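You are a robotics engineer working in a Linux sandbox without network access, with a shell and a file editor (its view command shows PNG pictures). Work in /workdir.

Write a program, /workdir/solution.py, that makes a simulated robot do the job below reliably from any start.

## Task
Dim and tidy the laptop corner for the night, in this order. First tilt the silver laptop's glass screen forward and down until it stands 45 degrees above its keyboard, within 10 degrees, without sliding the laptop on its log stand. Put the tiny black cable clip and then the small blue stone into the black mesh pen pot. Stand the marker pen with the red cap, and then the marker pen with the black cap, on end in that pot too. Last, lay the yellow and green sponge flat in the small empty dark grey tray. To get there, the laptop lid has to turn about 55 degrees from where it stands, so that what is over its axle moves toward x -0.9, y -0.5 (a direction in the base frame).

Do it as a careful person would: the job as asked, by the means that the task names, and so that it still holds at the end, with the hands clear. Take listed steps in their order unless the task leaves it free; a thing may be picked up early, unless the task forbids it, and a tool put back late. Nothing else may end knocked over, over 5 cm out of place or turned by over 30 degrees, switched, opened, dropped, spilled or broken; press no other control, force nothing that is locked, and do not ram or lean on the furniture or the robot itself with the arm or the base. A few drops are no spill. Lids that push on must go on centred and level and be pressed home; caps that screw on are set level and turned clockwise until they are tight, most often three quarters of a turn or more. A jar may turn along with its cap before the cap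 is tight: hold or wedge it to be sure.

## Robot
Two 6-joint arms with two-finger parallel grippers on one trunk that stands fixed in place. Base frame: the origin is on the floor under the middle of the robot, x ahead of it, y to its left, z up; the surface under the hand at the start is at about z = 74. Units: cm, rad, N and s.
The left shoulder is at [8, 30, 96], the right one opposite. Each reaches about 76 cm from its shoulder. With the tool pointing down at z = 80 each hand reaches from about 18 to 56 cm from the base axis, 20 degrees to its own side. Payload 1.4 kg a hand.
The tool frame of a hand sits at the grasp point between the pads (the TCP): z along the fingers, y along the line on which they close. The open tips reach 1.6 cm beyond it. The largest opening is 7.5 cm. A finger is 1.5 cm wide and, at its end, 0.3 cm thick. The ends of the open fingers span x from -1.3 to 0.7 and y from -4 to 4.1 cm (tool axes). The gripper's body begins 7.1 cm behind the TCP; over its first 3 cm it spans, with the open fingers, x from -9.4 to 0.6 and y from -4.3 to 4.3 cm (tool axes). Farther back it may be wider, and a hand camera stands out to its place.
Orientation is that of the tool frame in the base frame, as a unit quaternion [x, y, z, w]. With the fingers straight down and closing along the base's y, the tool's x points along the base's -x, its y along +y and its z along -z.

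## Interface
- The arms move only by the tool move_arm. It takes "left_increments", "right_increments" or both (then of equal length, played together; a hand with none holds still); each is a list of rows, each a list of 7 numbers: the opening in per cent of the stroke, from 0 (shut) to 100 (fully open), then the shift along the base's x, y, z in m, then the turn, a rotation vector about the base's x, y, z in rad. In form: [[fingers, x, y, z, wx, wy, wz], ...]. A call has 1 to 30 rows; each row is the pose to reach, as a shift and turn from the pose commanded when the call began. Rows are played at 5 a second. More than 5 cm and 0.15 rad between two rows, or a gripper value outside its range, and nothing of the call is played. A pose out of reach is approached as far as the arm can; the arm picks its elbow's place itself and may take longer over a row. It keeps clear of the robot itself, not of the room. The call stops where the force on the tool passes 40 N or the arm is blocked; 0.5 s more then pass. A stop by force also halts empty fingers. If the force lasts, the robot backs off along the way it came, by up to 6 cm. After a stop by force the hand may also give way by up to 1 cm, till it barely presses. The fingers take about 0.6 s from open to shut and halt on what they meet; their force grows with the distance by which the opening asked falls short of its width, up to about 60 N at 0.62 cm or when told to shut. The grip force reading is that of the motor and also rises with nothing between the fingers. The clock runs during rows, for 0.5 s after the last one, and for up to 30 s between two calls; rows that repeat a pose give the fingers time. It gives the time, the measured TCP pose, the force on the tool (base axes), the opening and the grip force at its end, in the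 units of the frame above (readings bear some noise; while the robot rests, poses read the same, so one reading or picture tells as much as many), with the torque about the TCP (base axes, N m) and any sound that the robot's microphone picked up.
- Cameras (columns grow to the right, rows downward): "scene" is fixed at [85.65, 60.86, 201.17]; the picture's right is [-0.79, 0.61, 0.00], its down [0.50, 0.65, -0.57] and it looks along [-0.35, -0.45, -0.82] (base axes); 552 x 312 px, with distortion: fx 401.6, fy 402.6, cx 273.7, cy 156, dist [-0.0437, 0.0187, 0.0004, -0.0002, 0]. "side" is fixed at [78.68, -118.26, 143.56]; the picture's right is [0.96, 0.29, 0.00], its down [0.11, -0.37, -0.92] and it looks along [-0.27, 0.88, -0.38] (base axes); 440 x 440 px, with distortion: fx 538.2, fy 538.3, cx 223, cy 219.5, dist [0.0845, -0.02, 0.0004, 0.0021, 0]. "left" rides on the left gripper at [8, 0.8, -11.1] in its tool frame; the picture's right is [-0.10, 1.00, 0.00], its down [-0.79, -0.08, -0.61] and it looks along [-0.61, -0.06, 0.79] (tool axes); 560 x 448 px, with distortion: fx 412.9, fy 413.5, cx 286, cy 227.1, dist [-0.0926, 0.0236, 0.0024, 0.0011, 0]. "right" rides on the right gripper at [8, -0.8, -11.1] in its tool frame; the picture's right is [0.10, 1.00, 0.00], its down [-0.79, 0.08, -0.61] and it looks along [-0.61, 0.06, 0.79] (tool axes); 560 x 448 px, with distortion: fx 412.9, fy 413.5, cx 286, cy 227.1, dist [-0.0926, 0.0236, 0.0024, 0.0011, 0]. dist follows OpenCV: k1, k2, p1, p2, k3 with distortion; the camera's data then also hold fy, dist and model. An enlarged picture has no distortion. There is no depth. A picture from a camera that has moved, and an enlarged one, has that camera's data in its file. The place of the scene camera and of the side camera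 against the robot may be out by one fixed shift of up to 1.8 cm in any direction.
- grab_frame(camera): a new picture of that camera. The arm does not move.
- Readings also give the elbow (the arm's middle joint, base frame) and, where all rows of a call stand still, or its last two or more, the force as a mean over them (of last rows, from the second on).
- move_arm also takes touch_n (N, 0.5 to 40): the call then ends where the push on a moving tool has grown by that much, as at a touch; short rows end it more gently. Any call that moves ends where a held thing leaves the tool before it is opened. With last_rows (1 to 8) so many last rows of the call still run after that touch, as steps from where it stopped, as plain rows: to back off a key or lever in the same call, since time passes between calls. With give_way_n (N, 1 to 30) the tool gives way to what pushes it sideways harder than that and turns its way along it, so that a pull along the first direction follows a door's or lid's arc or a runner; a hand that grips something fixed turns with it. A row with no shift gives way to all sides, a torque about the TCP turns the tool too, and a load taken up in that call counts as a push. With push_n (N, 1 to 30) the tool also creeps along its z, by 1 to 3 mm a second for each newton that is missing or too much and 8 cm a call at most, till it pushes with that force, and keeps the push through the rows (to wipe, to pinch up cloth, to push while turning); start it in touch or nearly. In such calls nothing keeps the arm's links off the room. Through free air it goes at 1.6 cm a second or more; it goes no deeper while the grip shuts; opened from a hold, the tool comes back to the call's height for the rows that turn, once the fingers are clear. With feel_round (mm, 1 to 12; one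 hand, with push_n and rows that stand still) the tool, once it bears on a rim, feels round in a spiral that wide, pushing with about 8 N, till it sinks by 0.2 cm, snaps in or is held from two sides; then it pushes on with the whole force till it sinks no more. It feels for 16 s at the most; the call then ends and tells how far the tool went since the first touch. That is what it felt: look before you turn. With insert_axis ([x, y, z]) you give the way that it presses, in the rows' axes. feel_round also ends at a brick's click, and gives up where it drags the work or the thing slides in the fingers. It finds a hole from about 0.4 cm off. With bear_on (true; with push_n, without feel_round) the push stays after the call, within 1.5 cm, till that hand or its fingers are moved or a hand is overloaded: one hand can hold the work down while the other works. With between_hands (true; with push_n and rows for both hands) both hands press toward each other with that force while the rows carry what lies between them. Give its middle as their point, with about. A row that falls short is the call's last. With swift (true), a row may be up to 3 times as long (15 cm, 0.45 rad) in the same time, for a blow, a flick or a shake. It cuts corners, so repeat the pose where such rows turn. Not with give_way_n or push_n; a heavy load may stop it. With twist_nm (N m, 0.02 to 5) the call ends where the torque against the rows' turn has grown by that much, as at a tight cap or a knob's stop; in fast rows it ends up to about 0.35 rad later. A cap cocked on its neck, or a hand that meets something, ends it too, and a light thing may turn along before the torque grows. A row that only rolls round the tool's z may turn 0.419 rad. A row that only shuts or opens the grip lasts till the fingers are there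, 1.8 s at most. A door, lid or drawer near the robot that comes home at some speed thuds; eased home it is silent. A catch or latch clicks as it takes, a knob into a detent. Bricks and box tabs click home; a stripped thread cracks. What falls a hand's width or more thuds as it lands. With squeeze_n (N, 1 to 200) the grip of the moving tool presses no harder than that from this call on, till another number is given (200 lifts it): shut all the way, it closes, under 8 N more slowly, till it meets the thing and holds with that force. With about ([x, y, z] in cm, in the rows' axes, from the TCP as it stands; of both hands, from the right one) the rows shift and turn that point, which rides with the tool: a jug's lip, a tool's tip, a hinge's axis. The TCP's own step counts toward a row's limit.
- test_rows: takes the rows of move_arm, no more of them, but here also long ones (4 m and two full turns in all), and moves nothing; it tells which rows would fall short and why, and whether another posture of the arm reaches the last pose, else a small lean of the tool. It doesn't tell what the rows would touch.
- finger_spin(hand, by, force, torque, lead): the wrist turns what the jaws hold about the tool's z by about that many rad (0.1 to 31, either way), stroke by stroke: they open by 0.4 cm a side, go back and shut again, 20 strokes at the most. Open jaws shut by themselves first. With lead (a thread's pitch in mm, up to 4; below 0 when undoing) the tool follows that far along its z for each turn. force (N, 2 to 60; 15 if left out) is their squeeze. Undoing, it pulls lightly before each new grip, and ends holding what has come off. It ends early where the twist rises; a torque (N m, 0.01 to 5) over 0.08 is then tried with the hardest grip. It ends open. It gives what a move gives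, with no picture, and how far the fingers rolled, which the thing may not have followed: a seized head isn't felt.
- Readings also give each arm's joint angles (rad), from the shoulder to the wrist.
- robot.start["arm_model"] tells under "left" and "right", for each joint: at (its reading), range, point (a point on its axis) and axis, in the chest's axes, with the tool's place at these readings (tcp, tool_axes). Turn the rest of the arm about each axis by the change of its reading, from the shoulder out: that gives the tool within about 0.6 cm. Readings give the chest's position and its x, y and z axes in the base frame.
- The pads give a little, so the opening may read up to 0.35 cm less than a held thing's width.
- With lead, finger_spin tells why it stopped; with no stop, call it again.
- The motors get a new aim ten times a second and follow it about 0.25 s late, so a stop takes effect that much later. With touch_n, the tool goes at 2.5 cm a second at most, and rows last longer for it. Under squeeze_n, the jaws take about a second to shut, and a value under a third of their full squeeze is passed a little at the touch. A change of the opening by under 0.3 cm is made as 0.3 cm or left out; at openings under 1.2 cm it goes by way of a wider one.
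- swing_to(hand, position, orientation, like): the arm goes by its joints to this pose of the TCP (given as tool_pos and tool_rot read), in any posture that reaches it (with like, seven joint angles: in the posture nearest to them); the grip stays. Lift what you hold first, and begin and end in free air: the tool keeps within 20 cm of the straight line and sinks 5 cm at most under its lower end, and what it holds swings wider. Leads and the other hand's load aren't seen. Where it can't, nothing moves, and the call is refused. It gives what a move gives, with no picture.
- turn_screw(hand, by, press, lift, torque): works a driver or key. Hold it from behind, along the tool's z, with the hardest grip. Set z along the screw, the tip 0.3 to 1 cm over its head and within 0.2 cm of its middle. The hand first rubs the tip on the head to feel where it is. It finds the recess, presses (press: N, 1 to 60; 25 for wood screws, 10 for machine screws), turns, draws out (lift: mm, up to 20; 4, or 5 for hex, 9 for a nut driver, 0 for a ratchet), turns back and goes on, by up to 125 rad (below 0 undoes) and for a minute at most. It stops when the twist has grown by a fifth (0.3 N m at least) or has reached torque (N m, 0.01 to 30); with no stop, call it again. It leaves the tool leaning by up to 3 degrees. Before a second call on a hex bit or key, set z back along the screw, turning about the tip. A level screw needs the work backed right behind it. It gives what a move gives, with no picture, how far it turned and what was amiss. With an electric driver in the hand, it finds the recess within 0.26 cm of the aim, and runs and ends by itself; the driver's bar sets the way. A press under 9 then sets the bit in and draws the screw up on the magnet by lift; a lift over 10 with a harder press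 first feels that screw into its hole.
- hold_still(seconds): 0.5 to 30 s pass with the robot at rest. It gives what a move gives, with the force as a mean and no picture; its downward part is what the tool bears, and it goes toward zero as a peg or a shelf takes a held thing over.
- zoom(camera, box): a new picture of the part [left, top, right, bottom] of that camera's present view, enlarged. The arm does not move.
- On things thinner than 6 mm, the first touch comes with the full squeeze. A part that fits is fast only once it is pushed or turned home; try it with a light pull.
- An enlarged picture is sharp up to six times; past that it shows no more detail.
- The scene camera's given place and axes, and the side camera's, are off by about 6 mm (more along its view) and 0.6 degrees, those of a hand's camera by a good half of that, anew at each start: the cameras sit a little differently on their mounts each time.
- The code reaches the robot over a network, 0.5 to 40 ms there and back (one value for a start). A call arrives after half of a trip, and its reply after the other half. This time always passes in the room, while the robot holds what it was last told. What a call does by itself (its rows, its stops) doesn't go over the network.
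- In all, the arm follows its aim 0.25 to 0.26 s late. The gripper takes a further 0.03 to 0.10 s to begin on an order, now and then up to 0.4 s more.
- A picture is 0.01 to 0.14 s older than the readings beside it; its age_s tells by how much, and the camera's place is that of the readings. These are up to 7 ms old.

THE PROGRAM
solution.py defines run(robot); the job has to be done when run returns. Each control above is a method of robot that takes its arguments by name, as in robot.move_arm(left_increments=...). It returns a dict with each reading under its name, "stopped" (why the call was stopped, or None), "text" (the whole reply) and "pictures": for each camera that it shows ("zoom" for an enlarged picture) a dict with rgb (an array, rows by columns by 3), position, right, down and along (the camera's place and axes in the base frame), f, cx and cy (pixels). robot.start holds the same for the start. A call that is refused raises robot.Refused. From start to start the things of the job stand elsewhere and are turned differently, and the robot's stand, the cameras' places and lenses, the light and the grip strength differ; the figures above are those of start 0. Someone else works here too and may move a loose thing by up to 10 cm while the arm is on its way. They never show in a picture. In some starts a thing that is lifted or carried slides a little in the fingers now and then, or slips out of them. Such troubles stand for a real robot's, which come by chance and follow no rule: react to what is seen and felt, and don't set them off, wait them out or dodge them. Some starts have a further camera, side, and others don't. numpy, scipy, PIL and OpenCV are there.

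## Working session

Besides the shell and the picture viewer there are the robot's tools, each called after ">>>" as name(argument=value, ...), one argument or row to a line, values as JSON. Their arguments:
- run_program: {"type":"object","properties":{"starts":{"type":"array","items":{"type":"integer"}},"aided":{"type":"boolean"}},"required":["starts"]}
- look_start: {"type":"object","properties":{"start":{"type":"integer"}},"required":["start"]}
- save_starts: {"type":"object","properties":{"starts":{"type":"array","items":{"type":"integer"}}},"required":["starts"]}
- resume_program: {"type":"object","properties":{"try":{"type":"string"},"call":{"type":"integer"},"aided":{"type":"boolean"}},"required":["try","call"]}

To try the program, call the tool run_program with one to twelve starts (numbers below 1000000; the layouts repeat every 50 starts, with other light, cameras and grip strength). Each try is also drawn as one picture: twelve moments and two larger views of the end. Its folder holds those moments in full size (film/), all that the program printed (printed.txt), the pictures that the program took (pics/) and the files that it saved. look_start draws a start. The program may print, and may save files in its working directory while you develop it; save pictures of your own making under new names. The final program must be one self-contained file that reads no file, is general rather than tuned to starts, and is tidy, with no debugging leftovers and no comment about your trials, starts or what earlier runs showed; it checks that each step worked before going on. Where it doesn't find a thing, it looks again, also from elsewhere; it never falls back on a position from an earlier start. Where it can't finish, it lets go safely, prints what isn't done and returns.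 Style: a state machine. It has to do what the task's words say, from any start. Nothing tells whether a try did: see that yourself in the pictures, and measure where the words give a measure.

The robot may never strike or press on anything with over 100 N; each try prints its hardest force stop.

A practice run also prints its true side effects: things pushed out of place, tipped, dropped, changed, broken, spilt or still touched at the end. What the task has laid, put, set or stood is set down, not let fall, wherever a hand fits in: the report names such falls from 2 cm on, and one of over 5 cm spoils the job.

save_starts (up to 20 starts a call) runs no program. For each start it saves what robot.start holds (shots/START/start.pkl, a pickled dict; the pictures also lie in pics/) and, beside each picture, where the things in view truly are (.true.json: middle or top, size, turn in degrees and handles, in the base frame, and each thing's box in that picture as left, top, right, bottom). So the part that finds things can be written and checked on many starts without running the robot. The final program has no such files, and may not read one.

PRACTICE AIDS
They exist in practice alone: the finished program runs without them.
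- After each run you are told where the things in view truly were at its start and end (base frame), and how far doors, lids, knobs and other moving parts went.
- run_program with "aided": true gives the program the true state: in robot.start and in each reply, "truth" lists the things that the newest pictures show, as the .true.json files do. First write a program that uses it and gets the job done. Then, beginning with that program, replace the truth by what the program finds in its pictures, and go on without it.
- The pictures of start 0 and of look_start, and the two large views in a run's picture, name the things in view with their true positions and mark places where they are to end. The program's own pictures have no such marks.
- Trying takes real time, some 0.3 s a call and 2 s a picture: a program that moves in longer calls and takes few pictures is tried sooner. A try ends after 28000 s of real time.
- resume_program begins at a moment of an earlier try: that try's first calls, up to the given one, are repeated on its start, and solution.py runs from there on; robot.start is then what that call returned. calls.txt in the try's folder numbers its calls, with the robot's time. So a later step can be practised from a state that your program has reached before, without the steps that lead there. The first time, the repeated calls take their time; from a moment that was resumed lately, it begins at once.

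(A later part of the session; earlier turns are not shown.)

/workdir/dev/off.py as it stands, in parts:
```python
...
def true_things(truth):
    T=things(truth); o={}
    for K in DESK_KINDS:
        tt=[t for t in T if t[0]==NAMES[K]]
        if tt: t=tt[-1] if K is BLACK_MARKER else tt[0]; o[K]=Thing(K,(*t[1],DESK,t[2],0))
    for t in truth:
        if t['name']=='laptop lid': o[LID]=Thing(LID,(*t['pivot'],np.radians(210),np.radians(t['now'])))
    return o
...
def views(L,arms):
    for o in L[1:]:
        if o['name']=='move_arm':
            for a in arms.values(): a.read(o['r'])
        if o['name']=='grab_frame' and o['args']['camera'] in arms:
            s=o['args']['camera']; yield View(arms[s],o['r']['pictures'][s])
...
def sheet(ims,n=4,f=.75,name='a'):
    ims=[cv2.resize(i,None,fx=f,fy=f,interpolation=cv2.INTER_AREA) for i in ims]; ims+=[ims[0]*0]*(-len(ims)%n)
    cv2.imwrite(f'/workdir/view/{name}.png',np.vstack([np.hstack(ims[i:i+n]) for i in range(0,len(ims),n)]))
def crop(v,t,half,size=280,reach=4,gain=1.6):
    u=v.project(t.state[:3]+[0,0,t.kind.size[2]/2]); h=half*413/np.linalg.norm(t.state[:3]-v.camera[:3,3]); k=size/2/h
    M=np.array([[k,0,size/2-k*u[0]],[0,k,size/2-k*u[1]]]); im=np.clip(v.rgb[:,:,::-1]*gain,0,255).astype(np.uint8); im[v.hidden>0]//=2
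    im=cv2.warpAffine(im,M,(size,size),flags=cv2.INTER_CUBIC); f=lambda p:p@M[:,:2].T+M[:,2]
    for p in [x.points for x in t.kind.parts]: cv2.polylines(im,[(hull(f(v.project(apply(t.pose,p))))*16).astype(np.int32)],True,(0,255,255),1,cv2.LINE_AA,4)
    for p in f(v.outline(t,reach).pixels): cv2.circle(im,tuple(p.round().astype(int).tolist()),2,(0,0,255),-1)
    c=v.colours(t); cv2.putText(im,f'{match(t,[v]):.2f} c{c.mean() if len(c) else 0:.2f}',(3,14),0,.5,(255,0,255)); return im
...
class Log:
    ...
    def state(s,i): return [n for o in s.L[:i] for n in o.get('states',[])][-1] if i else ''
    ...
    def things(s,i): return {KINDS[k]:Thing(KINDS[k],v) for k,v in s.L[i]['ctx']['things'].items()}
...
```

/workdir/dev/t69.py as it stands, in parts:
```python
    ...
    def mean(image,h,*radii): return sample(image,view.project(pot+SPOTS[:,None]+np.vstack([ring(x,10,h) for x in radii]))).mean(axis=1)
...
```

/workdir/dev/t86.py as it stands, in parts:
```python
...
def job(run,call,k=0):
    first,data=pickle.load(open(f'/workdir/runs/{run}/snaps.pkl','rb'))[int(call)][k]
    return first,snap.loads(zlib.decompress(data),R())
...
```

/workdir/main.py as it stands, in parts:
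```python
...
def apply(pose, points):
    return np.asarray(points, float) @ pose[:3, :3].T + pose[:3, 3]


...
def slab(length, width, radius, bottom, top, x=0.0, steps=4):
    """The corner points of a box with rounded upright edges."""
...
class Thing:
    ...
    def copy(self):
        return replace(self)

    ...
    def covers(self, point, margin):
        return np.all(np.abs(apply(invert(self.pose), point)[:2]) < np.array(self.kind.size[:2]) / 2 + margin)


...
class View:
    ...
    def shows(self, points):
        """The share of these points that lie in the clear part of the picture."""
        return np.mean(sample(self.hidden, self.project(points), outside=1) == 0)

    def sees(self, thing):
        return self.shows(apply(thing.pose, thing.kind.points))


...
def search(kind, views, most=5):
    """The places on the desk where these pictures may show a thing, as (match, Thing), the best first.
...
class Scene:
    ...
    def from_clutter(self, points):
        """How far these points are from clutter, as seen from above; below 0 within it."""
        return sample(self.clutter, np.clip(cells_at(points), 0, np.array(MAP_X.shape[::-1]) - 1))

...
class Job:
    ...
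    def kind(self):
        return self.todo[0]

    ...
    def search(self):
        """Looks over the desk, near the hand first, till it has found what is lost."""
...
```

```bash
cd /workdir && cat dev/t80.py; cat dev/t86.py; cat dev/off.py; cat src/p3_vision.py
```

```text
from off import *
run=sys.argv[1]; a,b=int(sys.argv[2]),int(sys.argv[3])
G=Log(run); ims=[]
for i in G.frames():
    if a<=i<=b:
        v=G.view(i); ims.append(raw(v,f'{i} {G.state(i)}',1.4))
        for t in G.truth(i):
            if t['name'] in sys.argv[4:]: print(i,{k:t[k] for k in t if k not in('box',)})
sheet(ims,3,.75)
from off import *
import zlib,snap
def job(run,call,k=0):
    first,data=pickle.load(open(f'/workdir/runs/{run}/snaps.pkl','rb'))[int(call)][k]
    return first,snap.loads(zlib.decompress(data),R())
if __name__=='__main__':
    Sn=pickle.load(open(f'/workdir/runs/036_start12/snaps.pkl','rb'))
    for c,l in Sn.items():
        for k,(n,_) in enumerate(l):
            if n=='tilt_lid':
                _,D=job('036_start12',c,k); S=D['scene']; L=D['left']; lid=S.things[LID]; room=Room(S,L,None,(LID,)); print(c,lid.state,L.errors[:6],L.base_shift)
                for along,turned in product((0,-5),(0,-.15,-.3)):
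                    o=[]
                    for tilt in np.arange(.8,1.45,.1):
                        now=lid.state[4]+3*DEG; edge=apply(thing_pose(np.r_[lid.state[:4],now]),(LID_LENGTH,along,.3)); p=placed(pointing(lid.state[3]+np.pi+turned,tilt),edge,HOOK)
                        j=L.solve(shift(z=4.5)@p); o.append((round(room.gap([shift(z=4.5)@p,p],0),1), None if j is None else j[2:4].round(2).tolist()))
                    print(along,turned,[(float(a),b) for a,b in o])
    S,A=D['scene'],D['right']
    print([A.solve(stance(*v)) for v in((50,-30,96,.3,.35),(46,-16,97,.9,.35))])
import sys,pickle,time,json; sys.path[:0]=['/workdir','/workdir/dev']
from main import *
import main
from e2 import things
np.set_printoptions(precision=2,suppress=True,linewidth=170)
class R: pass
NAMES={CLIP:'cable clip',STONE:'blue stone',RED_MARKER:'marker pen',BLACK_MARKER:'marker pen',SPONGE:'sponge',TRAY:'parts tray',POT:'pen pot'}
def true_things(truth):
    T=things(truth); o={}
    for K in DESK_KINDS:
        tt=[t for t in T if t[0]==NAMES[K]]
        if tt: t=tt[-1] if K is BLACK_MARKER else tt[0]; o[K]=Thing(K,(*t[1],DESK,t[2],0))
    for t in truth:
        if t['name']=='laptop lid': o[LID]=Thing(LID,(*t['pivot'],np.radians(210),np.radians(t['now'])))
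    return o
def load(d):
    L=pickle.load(open(f'/workdir/runs/{d}/log.pkl','rb')); rb=R(); rb.start=L[0]['r']; return L,{s:Arm(rb,s) for s in('right','left')}
def views(L,arms):
    for o in L[1:]:
        if o['name']=='move_arm':
            for a in arms.values(): a.read(o['r'])
        if o['name']=='grab_frame' and o['args']['camera'] in arms:
            s=o['args']['camera']; yield View(arms[s],o['r']['pictures'][s])
def draw(v,ths,label=''):
    im=np.clip(v.rgb[:,:,::-1]*1.3,0,255).astype(np.uint8); im[v.hidden>0]//=2
    for t in ths:
        for p in [x.points for x in t.kind.parts]: cv2.polylines(im,[(hull(v.project(apply(t.pose,p)))*16).astype(np.int32)],True,(0,255,255),1,cv2.LINE_AA,4)
    cv2.putText(im,label,(5,440),0,.8,(0,255,255)); return im
def sheet(ims,n=4,f=.75,name='a'):
    ims=[cv2.resize(i,None,fx=f,fy=f,interpolation=cv2.INTER_AREA) for i in ims]; ims+=[ims[0]*0]*(-len(ims)%n)
    cv2.imwrite(f'/workdir/view/{name}.png',np.vstack([np.hstack(ims[i:i+n]) for i in range(0,len(ims),n)]))
def crop(v,t,half,size=280,reach=4,gain=1.6):
    u=v.project(t.state[:3]+[0,0,t.kind.size[2]/2]); h=half*413/np.linalg.norm(t.state[:3]-v.camera[:3,3]); k=size/2/h
    M=np.array([[k,0,size/2-k*u[0]],[0,k,size/2-k*u[1]]]); im=np.clip(v.rgb[:,:,::-1]*gain,0,255).astype(np.uint8); im[v.hidden>0]//=2
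    im=cv2.warpAffine(im,M,(size,size),flags=cv2.INTER_CUBIC); f=lambda p:p@M[:,:2].T+M[:,2]
    for p in [x.points for x in t.kind.parts]: cv2.polylines(im,[(hull(f(v.project(apply(t.pose,p))))*16).astype(np.int32)],True,(0,255,255),1,cv2.LINE_AA,4)
    for p in f(v.outline(t,reach).pixels): cv2.circle(im,tuple(p.round().astype(int).tolist()),2,(0,0,255),-1)
    c=v.colours(t); cv2.putText(im,f'{match(t,[v]):.2f} c{c.mean() if len(c) else 0:.2f}',(3,14),0,.5,(255,0,255)); return im
def calibrated(d,n=8):
    """views calibrated on the true things"""
    L,arms=load(d); T=true_things(L[0]['r']['truth']); S=Scene(list(arms.values())); g=views(L,arms); V=[next(g) for _ in range(n)]
    S.survey(V)
    for t in T.values(): t.leeway=np.array([.05,.05,.03,.01,1e-3])
    for it in range(3):
        for v in V:
            v.outlines={}; v.reset()
            for K in DESK_KINDS:
                s=refine(T[K].copy(),[v],(10,6,4),NEARBY)
                if match(s,[v])>.45: v.outlines[T[K]]=v.outline(s,3)
        S.adjust()
    return S,T,V

def shot_truth(st):
    import glob
    best=[]
    for f in sorted(glob.glob(f'/workdir/shots/{st}/pics/*.true.json')):
        for t in json.load(open(f))['things']:
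            key=(t['name'],str(t.get('centre',t.get('top'))))
            if key not in [k for k,_ in best]: best.append((key,t))
    sc=json.load(open(f'/workdir/shots/{st}/pics/000_scene.true.json'))['things']
    keys=[(t['name'],str(t.get('centre',t.get('top')))) for t in sc]
    return sc+[t for k,t in best if k not in keys]
KINDS={k.name:k for k in (*DESK_KINDS,LID)}
class Log:
    def __init__(s,d):
        s.L=pickle.load(open(f'/workdir/runs/{d}/log.pkl','rb')); s.rb=R(); s.rb.start=s.L[0]['r']
        if 'origin' in s.L[0]: s.rb.start=pickle.load(open(f'/workdir/runs/{d}/start.pkl','rb')); s.base=s.L[0]['origin'][1]
    def frames(s): return [i for i,o in enumerate(s.L) if 'ctx' in o]
    def state(s,i): return [n for o in s.L[:i] for n in o.get('states',[])][-1] if i else ''
    def hold(s,i):
        h=s.L[i]['ctx']['hold']; return h and Hold(KINDS[h[0]],*h[1:])
    def things(s,i): return {KINDS[k]:Thing(KINDS[k],v) for k,v in s.L[i]['ctx']['things'].items()}
    def truth(s,i): return s.L[i]['r'].get('truth',[])
    def view(s,i,load=True):
        c=s.L[i]['ctx']; a=Arm(s.rb,c['side']); a.mount,a.mount_leeway=c['mount'],c['leeway']; a.calibrate(c['errors'])
        a.read([o for o in s.L[:i] if 'right_width' in o['r']][-1]['r']); h=s.hold(i)
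        return View(a,s.L[i]['r']['pictures'][c['side']],h.parts() if h and load and c['side']=='right' else ())
def raw(v,label='',gain=1.3,gamma=1):
    im=np.clip(255*(v.rgb[:,:,::-1]/255)**gamma*gain,0,255).astype(np.uint8); cv2.putText(im,label,(5,440),0,.8,(0,255,255)); return im
# ----------------------------------------------------------------------------------- things

@dataclass(frozen=True, eq=False)
class Part:
    """A convex part of a thing."""
    points: np.ndarray
    colour: str                      # the map that shows its inside ...
    cue: str = "light"               # ... and the one that rises across its outline
    say: float = 1.0                 # its weight in the thing's match


@dataclass(frozen=True, eq=False)
class Kind:
    """What a thing looks like, in its own axes; its plainest part comes first."""
    name: str
    parts: tuple
    size: tuple
    yaws: int = 1                    # how many directions are tried in a search ...
    period: float = np.pi            # ... over this angle, after which it looks the same

    @property
    def points(self):
        return np.vstack([part.points for part in self.parts])


MARKER_AXIS, MARKER_END, MARKER_RADIUS = 0.9, 6.72, 0.95
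POT_RADIUS, POT_WALL, POT_FLOOR, POT_RIM, POT_HEIGHT = 4.05, 0.22, 0.4, 9.15, 9.8
TRAY_FLOOR, TRAY_INSIDE = 0.3, (12.0, 7.6)
TRAY_WALLS = [wall for side in (-1, 1) for wall in (((6.25 * side, 0, 0.75), (0.4, 8.4, 1.5)),       # middle, size
                                                    ((0, 4.0 * side, 0.75), (12.9, 0.4, 1.5)))]
LID_LENGTH, LID_WIDTH, HINGE_HEIGHT = 22.2, 33.0, 84.7
SCREEN_BOTTOM, SCREEN_TOP, SCREEN_WIDTH = 2.0, 21.6, 32.1
PAGE_BOTTOM, PAGE_TOP = 2.6, 19.9                         # the white page on the screen
BARREL = rod(-6.03, 1.92, 0.84, MARKER_AXIS)


def marker_kind(name, colour):
    """A marker lies along x with its cap ahead; a plug of the cap's colour ends its white barrel."""
    parts = (Part(rod(1.95, 6.66, MARKER_RADIUS, MARKER_AXIS), colour, "blue light"),
             Part(rod(-MARKER_END, -6.03, 0.8, MARKER_AXIS), colour, "blue light", say=0.3),
             Part(BARREL, "white", "tone", say=0.7))
    return Kind(name, parts, (13.5, 1.9, 1.85), yaws=48, period=2 * np.pi)


CLIP = Kind("cable clip", (Part(slab(2.1, 1.5, 0.3, 0.2, 1.05, x=0.05), "black"),
                           Part(slab(0.45, 1.36, 0.2, 1.05, 2.1, x=0.8), "black", say=0.5)),
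            (2.2, 1.6, 2.3), yaws=12, period=2 * np.pi)
PEBBLE = np.r_[slab(3.3, 2.6, 1.25, 0.5, 1.6), slab(2.7, 2.0, 0.95, 0.05, 2.2)]
STONE = Kind("blue stone", (Part(PEBBLE, "blue", "red light"),), (3.4, 2.8, 2.4), yaws=6)
RED_MARKER = marker_kind("marker with the red cap", "red")
BLACK_MARKER = marker_kind("marker with the black cap", "black")
MARKERS = (RED_MARKER, BLACK_MARKER)
SPONGE = Kind("sponge", (Part(slab(9.5, 6.5, 0.8, 0.1, 3.0), "sponge", "blue light"),), (9.5, 6.5, 3.2), yaws=12)
# The sponge in the tray, by its green pad or else by its bulk. Here x runs across it, so a side on the rim raises x.
LAID_SPONGES = [Kind("sponge", (Part(slab(6.5, 9.5, 0.8, bottom, 3.1), colour, "not " + colour),), (6.5, 9.5, 3.2))
                for bottom, colour in ((2.55, "green"), (0.1, "sponge"))]
TRAY = Kind("tray", (Part(slab(12.9, 8.4, 0.75, 0.1, 1.4), "grey"),), (12.9, 8.4, 1.5), yaws=18)
POT = Kind("pen pot", (Part(disc(POT_RADIUS, 0.0, 0.9), "mesh"), Part(disc(POT_RADIUS, POT_RIM, POT_HEIGHT), "mesh")),
           (8.1, 8.1, POT_HEIGHT))
# The lid's axes: x from the hinge to the top edge, y along the hinge, z out of its back.
SCREEN = np.array(list(product((SCREEN_BOTTOM, SCREEN_TOP), (-SCREEN_WIDTH / 2, SCREEN_WIDTH / 2), (0.0,))))
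LID = Kind("laptop lid", (Part(SCREEN, "glow", "gloom"),), (LID_LENGTH, LID_WIDTH, 0.5))
DESK_KINDS = (POT, SPONGE, TRAY, RED_MARKER, BLACK_MARKER, STONE, CLIP)

# How far the five numbers of a thing's state may be from where they were first thought to be.
ON_DESK = np.array([30.0, 30.0, 0.03, 1.0, 1e-3])
ON_STAND = np.array([30.0, 30.0, 0.3, 1.0, 1.0])


def thing_pose(state):
    """A thing's pose from its x, y, z, its yaw and the angle by which its x axis is raised."""
    return shift(*state[:3]) @ turn(z=state[3]) @ turn(y=-state[4])


@dataclass(eq=False)
class Thing:
    """A thing at one place. When it has moved, a new Thing takes over."""
    kind: Kind
    state: np.ndarray
    cue: str = None                  # what shows its outline where it does not lie on the bare desk

    def __post_init__(self):
        self.state = np.array(self.state, float)
        self.leeway = ON_STAND if self.kind is LID else ON_DESK
        self.expected = np.r_[self.state[:2], HINGE_HEIGHT if self.kind is LID else DESK, self.state[3:]]

    @property
    def pose(self):
        return thing_pose(self.state)

    @property
    def motion(self):
        """How it shifts and turns with each number of its state (6 x 5)."""
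        motion = np.eye(6, 5)
        motion[3:, 3:] = np.c_[UP, toward(self.state[3] - np.pi / 2)]
        return motion

    def copy(self):
        return replace(self)

    def distance(self, other):
        return np.linalg.norm(self.state[:2] - other.state[:2])

    def resembles(self, other):
        """Whether this may be the other, seen by a camera whose place is only roughly known."""
        turned = wrapped(self.state[3] - other.state[3], self.kind.period)
        return self.distance(other) < 6 and (abs(turned) < 0.4 or self.kind is STONE)

    def covers(self, point, margin):
        return np.all(np.abs(apply(invert(self.pose), point)[:2]) < np.array(self.kind.size[:2]) / 2 + margin)


@dataclass
class Outline:
    """Points of a thing, in its axes, with the edges that a picture shows for them."""
    points: np.ndarray
    normals: np.ndarray
    pixels: np.ndarray
    parts: np.ndarray                # the part that each point belongs to
    tried: np.ndarray                # for each part, how many points were in view
    shown: float                     # the share of the whole outline that is in view


# --------------------------------------------------------------------------------- pictures

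CELL = 0.3
MAP_X, MAP_Y = np.meshgrid(12 + CELL * np.arange(216), -66 + CELL * np.arange(270))
EDGE_NOISE = 2.0


def cells_at(points):
    return (points[:, :2] - [MAP_X[0, 0], MAP_Y[0, 0]]) / CELL


def ramp(values, low, high):
    return np.clip((np.float32(values) - low) / (high - low), 0, 1)


def sample(image, pixels, outside=0):
    """The image's values at these pixels (an array of any shape that ends in column, row)."""
    flat = np.clip(pixels.reshape(len(pixels), -1, 2), -9, 9999).astype(np.float32)
    values = cv2.remap(image, flat[..., 0], flat[..., 1], cv2.INTER_LINEAR, borderValue=outside)
    return values.reshape(pixels.shape[:-1] + image.shape[2:])


def slope(image):
    smooth = cv2.GaussianBlur(image, (0, 0), 1.2)
    return np.dstack([cv2.Sobel(smooth, -1, *order) / 8 for order in ((1, 0), (0, 1))])


def hull(pixels):
    return cv2.convexHull(np.clip(pixels, -5000, 5000).astype(np.float32))


def round_brush(radius):
    return cv2.getStructuringElement(cv2.MORPH_ELLIPSE, (2 * radius + 1,) * 2)


def project(lens, camera, points):
    local = apply(invert(camera), points)
    return local[..., :2] / np.maximum(local[..., 2:], 1.0) * lens.diagonal()[:2] + lens[:2, 2]


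def along_hull(points, pixels):
    """Evenly spread points on the outline of a convex part, and the outline's normals there."""
    start = cv2.convexHull(pixels.astype(np.float32), returnPoints=False)[:, 0]
    end = np.roll(start, -1)
    sides = pixels[end] - pixels[start]
    lengths = np.linalg.norm(sides, axis=1) + 1e-6
    way = np.r_[0, np.cumsum(lengths)]
    count = int(np.clip(way[-1] / 6, 14, 100))
    spots = (np.arange(count) + 0.5) * way[-1] / count
    side = np.searchsorted(way, spots) - 1
    share = ((spots - way[side]) / lengths[side])[:, None]
    normals = sides[side, ::-1] * [1, -1] / lengths[side, None]
    return points[start[side]] * (1 - share) + points[end[side]] * share, normals


def silhouette(arm, camera, parts, margin):
    """The pixels that these convex parts cover, with a margin."""
    mask = np.zeros(arm.picture_size, np.uint8)
    for part in parts:
        cv2.fillConvexPoly(mask, hull(project(arm.lens, camera, part)).astype(np.int32), 1)
    return cv2.dilate(mask, round_brush(margin)).astype(np.float32)


def hand_parts(width):
    """The fingers and the gripper's body as convex parts in tool axes."""
    fingers = [[(x, side * (width / 2 + y), z) for z, edge, thick in pair
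                for x in (edge, FINGER_EDGE) for y in (0, thick)]
               for side in (-1, 1) for pair in zip(FINGER, FINGER[1:])]
    return [*fingers, list(product((-9.7, FINGER_EDGE), (-6, 6), (-5.9, -8)))]


def hand_mask(arm, width, load=()):
    """The pixels that the hand and its load (convex parts in tool axes) may hide."""
    mask = silhouette(arm, arm.camera_mount(), (*hand_parts(width), *load), int(6 + 30 * arm.mount_leeway))
< truncated lines 305-524 >
...e pictures show its
    rim best, and tells from 0 to 1 how well they show it there."""
    for step in (0.16, 0.05):
        level, upright = (step * np.arange(-round(limit / step), round(limit / step) + 1) for limit in (span, lift))
        offsets = np.array(list(product(level, level, upright)))
        bands, shown = np.sum([view.rim_bands(pot.state[:3], offsets) for view in views], axis=0)
        quality = bands / (0.8 * shown + 2)
        pot.state[:3] += offsets[quality.argmax()]
        span, lift = 0.2, min(lift, 0.15)
    return quality.max()


def fit(thing, views, leeway):
    """Moves a thing to where these pictures show it, near where it is, and tells how well they show it."""
    if thing.kind is POT:
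        return fit_rim(thing, views, 1.8, min(2 * leeway[2], 0.8))
    return match(refine(thing, views, (12, 7, 4), leeway), views)


def from_above(views, colour, height):
    """For each view, a colour laid on a level plane in the cells of the desk's map, and where it shows."""
    cells = np.dstack([MAP_X, MAP_Y, np.full(MAP_X.shape, height)])
    pixels = [view.project(cells) for view in views]
    return (np.array([sample(view.map(colour), at) for view, at in zip(views, pixels)]),
            np.array([1 - sample(view.hidden, at, outside=1) for view, at in zip(views, pixels)]))


def evidence(views, colour, height):
    """For each cell of the map, from -1 to 1, whether the views agree that it has this colour."""
    values, shown = from_above(views, colour, height)
    return ((2 * values - 1) * shown).sum(axis=0) / np.maximum(shown.sum(axis=0), 1)


@lru_cache(maxsize=None)
def footprint(kind, yaw):
    """The spectrum of a filter that gives 1 where a thing lies on the map with bare desk round it."""
    middle = np.array(MAP_X.shape[::-1]) // 2
    kernel = np.zeros(MAP_X.shape, np.float32)
    for part, weight in zip(kind.parts, (0.7, 0.3) if kind in MARKERS else (1.0,)):
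        inside = np.zeros(kernel.shape, np.uint8)
        corners = hull(apply(turn(z=yaw), part.points)[:, :2] / CELL + middle)
        cv2.fillConvexPoly(inside, (corners * 16).astype(np.int32), 1, shift=4)
        distance = cv2.distanceTransform(1 - inside, cv2.DIST_L2, 3) * CELL
        around = (distance > 0.5) & (distance < 1.3)
        kernel += weight * (inside / inside.sum() - around / around.sum()) / 2
    return fft.rfft2(fft.ifftshift(kernel)).conj()


def search(kind, views, most=5):
    """The places on the desk where these pictures may show a thing, as (match, Thing), the best first.
    The sponge, told by its green pad, may also lie propped on the tray or at the desk's edge."""
    body = kind.parts[0]
    levels = (0.5, 4.5, 8.5) if kind is POT else (body.points[:, 2].mean(),)
    seen = fft.rfft2(np.min([evidence(views, body.colour, DESK + level) for level in levels], axis=0))
    yaws = np.arange(kind.yaws) * kind.period / kind.yaws
    scores = np.array([fft.irfft2(seen * footprint(kind, yaw)) for yaw in yaws])
    best, finds = scores.max(axis=0), []
    for _ in range(most):
        cell = np.unravel_index(best.argmax(), best.shape)
        if best[cell] < 0.3:
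            break
        best[np.hypot(MAP_X - MAP_X[cell], MAP_Y - MAP_Y[cell]) < 0.6 * kind.size[1] + 1] = 0
        yaw = yaws[scores[:, cell[0], cell[1]].argmax()]
        seeds = [Thing(kind, (MAP_X[cell], MAP_Y[cell], DESK, yaw + extra, 0))
                 for extra in np.arange(0, kind.period - 0.1, np.pi / 2 if kind is CLIP else np.pi)]
        useful = sorted(views, key=lambda view: -view.sees(seeds[0]))[:5]
        leeway = np.array([1.0, 1.0, 0.6 if len(views) == 1 else 0.1, 0.4, 1e-3])
        options = [(fit(seed, useful, leeway), seed) for seed in seeds]
        if kind is SPONGE and len(views) > 1 and options[0][0] < 0.7 and evidence(views, "green", DESK + 3)[cell] > 0:
            propped = [Thing(kind, (MAP_X[cell], MAP_Y[cell], DESK + 0.8, yaw + extra, pitch), "not sponge")
                       for extra, pitch in product((0, -0.4, 0.4), (0, -0.25, 0.25))]
            options += [(fit(seed, useful, np.array([1, 1, 1, 0.3, 0.2])) - 0.1, seed) for seed in propped]
        finds.append(max(options, key=lambda option: option[0]))
    return sorted(finds, key=lambda find: -find[0])


def search_lid(view):
    """The lid whose lit screen fits this picture best, and how well. The camera is turned to agree with it."""
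    lit = ((view.map("glow") > 0.5) & (view.hidden == 0)).astype(np.uint8)
    border = cv2.dilate(view.hidden, round_brush(3))
    middle = np.array([PAGE_TOP + PAGE_BOTTOM, 0]) / 2
    half = np.array([PAGE_TOP - PAGE_BOTTOM, SCREEN_WIDTH]) / 2
    camera, finds = view.camera, [(0.0, None, view.camera)]

    def off_the_page(values, rays):
        back = invert(thing_pose(values))
        eye, slant = apply(back, camera[:3, 3]), rays @ (back @ turn(*values[5:]))[:3, :3].T
        depth = -eye[2] / slant[:, 2]
        beyond = (np.abs(eye[:2] + depth[:, None] * slant[:, :2] - middle) - half).max(axis=1)
        return np.r_[beyond * 50 / np.abs(depth), 3 * (values[2] - HINGE_HEIGHT), 4 * values[5:]]

    for contour in cv2.findContours(lit, cv2.RETR_EXTERNAL, cv2.CHAIN_APPROX_NONE)[0]:
        view.camera, area, pixels = camera, cv2.contourArea(contour), contour[::4, 0].astype(float)
        rays, ray = view.rays(pixels[sample(border, pixels) == 0]), view.rays(pixels.mean(axis=0)[None])[0]
        if area < 4000 or len(rays) < 30:
            continue
        centre = camera[:3, 3] + ray * view.arm.lens[0, 0] * np.sqrt(3 * half.prod() / area)
        for angle, slant in product((50 * DEG, 100 * DEG), (-0.5, 0.0, 0.5)):
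            yaw = np.arctan2(-ray[1], -ray[0]) + slant
            hinge = centre - middle[0] * np.cos(angle) * toward(yaw)
            values = least_squares(off_the_page, (*hinge[:2], HINGE_HEIGHT, yaw, angle, 0, 0), args=(rays,),
                                   loss="soft_l1", f_scale=0.3, max_nfev=40).x
            values[3:5] %= 2 * np.pi
            if 0.2 < values[4] < 2.3 and np.linalg.norm(values[5:]) < 0.25:
                view.camera = moved(camera, np.r_[0, 0, 0, values[5:], 0])
                lid = refine(Thing(LID, values[:5]), [view], (12, 7, 4), np.array([3, 3, 1.5, 0.2, 0.2]))
                finds.append((match(lid, [view]), lid, view.camera))
    quality, lid, view.camera = max(finds, key=lambda find: find[0])
    return quality, lid


FLOOR_SPOTS = np.array([(*spot, 0) for spot in product(np.arange(-3, 3.1, 0.25), repeat=2) if np.hypot(*spot) < 3])


def floor_odds(view, pot):
    """For the stone and for the clip, the log odds by this picture that it lies at each spot of the pot's floor.
    The stone is bluer than the floor and the clip darker; what is much lighter or redder stands before them."""
    def around(image, height, radii):
        patch = np.vstack([ring(radius, 10, height) for radius in radii])
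        return sample(image, view.project(pot.state[:3] + FLOOR_SPOTS[:, None] + patch)).mean(axis=1)

    floor = view.project(pot.state[:3] + FLOOR_SPOTS + UP)
    light, blue = (image - np.median(sample(image, floor))
                   for image in (np.log(cv2.blur(view.map("light"), (5, 5))), view.map("blueness")))
    clear = 1 - np.maximum(view.hidden, cv2.dilate(np.float32((light > 0.6) | (blue < -0.25)), round_brush(3)))
    floor = floor[sample(clear, floor) > 0.99]
    if len(floor) < 30:
        return np.zeros((2, len(FLOOR_SPOTS)))
    bluer = np.tanh((blue - np.percentile(sample(blue, floor), 35)) / 0.2) - 0.35
    darker = np.tanh((np.median(sample(light, floor)) - light) / 0.3)
    darker *= silhouette(view.arm, view.camera, [pot.state[:3] + ring(3.4, 24, POT_FLOOR)], 0)
    return np.array([6 * around(clear * bluer, 1.7, (0.6, 1.1, 1.3)), 3 * around(clear * darker, 0.8, (0.4, 0.9, 1.0))])


def marker_likeness(kind, views, lines, xs):
    """From 0 to 1, how well these pictures show a marker on each of many lines. A line is given by its points,
    which lie at these x of the marker's own axes."""
    coloured, total, seen = np.abs(xs + 2) > 4, 0, 0
    for view in views:
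        across = np.cross(lines[:, -1:] - lines[:, :1], lines[:, :1] - view.camera[:3, 3])
        across /= np.linalg.norm(across, axis=2, keepdims=True)
        pixels = [view.project(lines + offset * across) for offset in (-0.55, 0.55, -1.2, 1.2)]
        inside = [np.where(coloured, sample(view.map(kind.parts[0].colour), at), sample(view.map("white"), at))
                  for at in pixels[:2]]
        tones = [sample(view.map("tone"), at) for at in pixels]
        steps = [np.tanh(np.linalg.norm(tones[side] - tones[side + 2], axis=2) / 0.5) for side in (0, 1)]
        shown = sample(view.hidden, pixels[0], outside=1) == 0
        total += (np.minimum(*inside) * (steps[0] + steps[1]) / 2 * shown).sum(axis=1)
        seen += shown.sum(axis=1)
    return total / np.maximum(seen, 0.6 * len(xs) * len(views))


def search_propped(kind, views, support):
    """The marker as it lies across another thing, or None."""
    xs = np.linspace(-6.35, 6.35, 13)

    def best(states, count):
        yaw, pitch = states[:, 3:4], states[:, 4:]
        axes = np.c_[np.cos(yaw) * np.cos(pitch), np.sin(yaw) * np.cos(pitch), np.sin(pitch)]
        lines = states[:, None, :3] + xs[:, None] * axes[:, None]
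        batches = np.array_split(lines, len(lines) // 2000 + 1)
        sunk = np.maximum(DESK + MARKER_AXIS - lines[..., 2].min(axis=1), 0)
        quality = np.concatenate([marker_likeness(kind, views, batch, xs) for batch in batches]) - 0.3 * sunk
        return quality.max(), states[np.argsort(-quality)[:count]]

    xy = [np.arange(-size / 2 - 3.5, size / 2 + 3.6, 0.8) for size in support.kind.size[:2]]
    spots = apply(support.pose, list(product(*xy, (support.kind.size[2] + 0.7,))))
    turns = list(product(np.arange(0, 2 * np.pi, 0.13), (-0.17, 0, 0.17)))
    states = np.c_[np.repeat(spots, len(turns), axis=0), np.tile(turns, (len(spots), 1))]
    nudges = np.array(list(product((-1, 0, 1), repeat=5))) * (0.3, 0.3, 0.3, 0.05, 0.06)
    for count, share in ((40, 1), (10, 1), (5, 0.5)):
        states = (best(states, count)[1][:, None] + share * nudges).reshape(-1, 5)
    quality, (state,) = best(states, 1)
    marker = Thing(kind, np.r_[apply(thing_pose(state), (0, 0, -MARKER_AXIS)), state[3:]], "tone")
    refine(marker, views, (4,), np.array([0.3, 0.3, 0.3, 0.05, 0.05]))
    print("propped", round(quality, 2), round(match(marker, views), 2), marker.state)  # dev
    return marker if quality > 0.68 and match(marker, views) > 0.8 * SURE else None


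def search_on_top(kind, views, support):
    """The stone or the clip as it lies in the tray or on the sponge, or None. The stone is bluer than they are
    and the clip darker."""
    reach, level = ((4.4, 2.2), TRAY_FLOOR) if support.kind is TRAY else ((3.6, 2.1), SPONGE.size[2])
    spots = apply(support.pose, list(product(*(np.linspace(-end, end, 30) for end in reach), (level,))))
    radius, total, seen = kind.size[1] / 2, 0, 0
    for view in views:
        pixels = view.project(spots[:, None] + np.r_[ring(0.4 * radius, 6, radius), ring(0.8 * radius, 12, radius)])
        values = sample(view.map("blue tint" if kind is STONE else "darkness"), pixels).mean(axis=1)
        shown = sample(view.hidden, pixels, outside=1).max(axis=1) == 0
        if shown.mean() > 0.3:
            total, seen = total + (values - np.percentile(values[shown], 40)) * shown, seen + shown
    contrast = total / np.maximum(seen, 1.3)
    print("on top", round(contrast.max(), 2))  # dev
    if contrast.max() < 0.37:
        return None
    seeds = [Thing(kind, (*spots[contrast.argmax()], yaw, 0), "tone") for yaw in np.arange(0, kind.period, np.pi / 4)]
    fits = [refine(seed, views, (7, 4), np.array([0.4, 0.4, 0.03, 0.3, 1e-3])) for seed in seeds]
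    return max(fits, key=lambda thing: edge_match(thing, views))


def search_standing(kind, foot_end, views, pot, before):
    """How well these pictures show a marker that stands in the pot, and points along its axis from the pot's
    middle. Of places that fit about as well, the one nearest to the points before is taken."""
    along = np.linspace(0.4, 2 * MARKER_END - 0.4, len(before))

    def judge(lines):
        feet, axes = lines[:, :1], np.diff(lines, axis=1)
        points = feet + along[:, None] * axes / np.linalg.norm(axes, axis=2, keepdims=True)
        quality = marker_likeness(kind, views, pot.state[:3] + points, foot_end * (MARKER_END - along))
        strayed = np.linalg.norm((points - before)[:, [0, -1]], axis=2)
        return np.argsort(strayed @ (0.04, 0.015) - quality), quality, points

    spots = [spot for spot in product(np.arange(-3, 3.1, 0.5), repeat=2) if np.hypot(*spot) < 3.1]
    coarse = np.array([[(*foot, POT_FLOOR + lift), (*rest, POT_HEIGHT)]
                       for foot, rest, lift in product(spots, spots, (0, 2.2))])
    nudges = np.array(list(product(product((-0.2, 0, 0.2), (-0.2, 0, 0.2), (0,)), repeat=2)))
    order, quality, points = judge((coarse[judge(coarse)[0][:30], None] + nudges).reshape(-1, 2, 3))
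    return quality[order[0]], points[order[0]]


def search_tray(views, tray):
    """The sponge in or over the tray, as one of LAID_SPONGES, or None."""
    for kind in LAID_SPONGES:
        seeds = [Thing(kind, (*apply(tray.pose, (x, y, TRAY_FLOOR + z)), tray.state[3] + np.pi / 2, 0))
                 for x, y, z in product((0, -1.5, 1.5), (0, -1, 1), (0, 2.5))]
        quality, sponge = max(((fit(seed, views, np.array([1, 1, 1, 0.2, 0.3])), seed) for seed in seeds),
                              key=lambda find: find[0])
        print("laid", round(quality, 2), sponge.state - tray.state, end=" ")  # dev
        if quality > SURE:
            return sponge
    return None


def find_fingertips(views):
    """Corrects a camera's place on its hand by where these pictures show the open fingers' tips."""
    arm = views[0].arm
    brightest = np.sort([view.map("light") for view in views], axis=0)[-2]
    tips = np.array([(FINGER_EDGE, side * (views[0].width / 2 + 0.23), TIP) for side in (-1, 1)])
    seen = []
    for guess in project(arm.lens, arm.mount, tips).astype(int):
        left, top = guess - 50
        _, labels = cv2.connectedComponents((brightest[top:top + 100, left:left + 100] < 0.6).astype(np.uint8))
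        rows, columns = np.nonzero(labels == np.bincount(labels[-1], labels[-1] > 0).argmax())
        if not 5 < rows.min() < 90 or columns[rows < rows.min() + 10].std() > 5:
            return
        seen.append((left + columns[rows < rows.min() + 3].mean(), top + rows.min() - 0.5))
    offset = least_squares(lambda by: (project(arm.lens, shift(*by) @ arm.mount, tips) - seen).ravel(),
                           np.zeros(3)).x
    if np.linalg.norm(offset) < 2:
        arm.mount, arm.mount_leeway = shift(*offset) @ arm.mount, 0.1
        for view in views:
            view.reset()
```

```bash
cd /workdir/dev && cat > t104.py <<'EOF'
from t86 import *
run=sys.argv[1]; call=int(sys.argv[2])
_,D=job(run,call); S=D['scene']; V=S.views[:8]
G=Log(run); T=true_things(G.L[0]['r']['truth'])
print({k.name:t.state for k,t in S.things.items()})
for v in V: v.maps={}
for q,t in search(CLIP,V):
    length,width,_=t.kind.size
    close,wide=(apply(t.pose,slab(length+2*g,width+2*g,width/2+g,0,0,steps=7)) for g in (1.2,2.2))
    print(round(q,2),t.state,'whole',max(v.shows(close) for v in V),'free',np.mean(S.from_clutter(np.r_[close,wide])>0),[o.name for o,x in S.things.items() if x.covers(t.state[:3],.3)])
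c=T[CLIP]; print('true',c.state)
ims=[]
for v in V:
    t=c.copy(); q=fit(t,[v],NEARBY); ims.append(crop(v,t,5)); print(round(q,2),round(v.sees(t),2),t.state)
sheet(ims,4,1)
EOF
python3 t104.py 054_start231 35
```

```text
{'pen pot': array([54.18, -2.61, 74.  , -0.05, -0.  ]), 'sponge': array([30.24, -9.32, 73.94,  0.11,  0.  ]), 'tray': array([ 55.3 , -25.65,  74.  ,   1.33,  -0.  ]), 'marker with the red cap': array([ 33.88, -19.55,  74.01,   3.21,   0.  ]), 'marker with the black cap': array([46.93, -6.44, 73.99,  1.5 , -0.  ]), 'blue stone': array([32.7 ,  0.84, 74.  ,  2.03, -0.  ]), 'laptop lid': array([56.31, 31.11, 84.75,  3.67,  0.76])}Traceback (most recent call last):
  File "/workdir/dev/t104.py", line 7, in <module>
    for q,t in search(CLIP,V):
               ~~~~~~^^^^^^^^
  File "/workdir/main.py", line 831, in search
    seen = fft.rfft2(np.min([evidence(views, body.colour, DESK + level) for level in levels], axis=0))
                             ~~~~~~~~^^^^^^^^^^^^^^^^^^^^^^^^^^^^^^^^^^
  File "/workdir/main.py", line 807, in evidence
    values, shown = from_above(views, colour, height)
                    ~~~~~~~~~~^^^^^^^^^^^^^^^^^^^^^^^
  File "/workdir/main.py", line 801, in from_above
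    return (np.array([sample(view.map(colour), at) for view, at in zip(views, pixels)]),
                             ~~~~~~~~^^^^^^^^
  File "/workdir/main.py", line 609, in map
    red, green, blue = cv2.split((self.rgb / self.desk_colour + 0.02).astype(np.float32))
                                  ^^^^^^^^
AttributeError: 'View' object has no attribute 'rgb'
```

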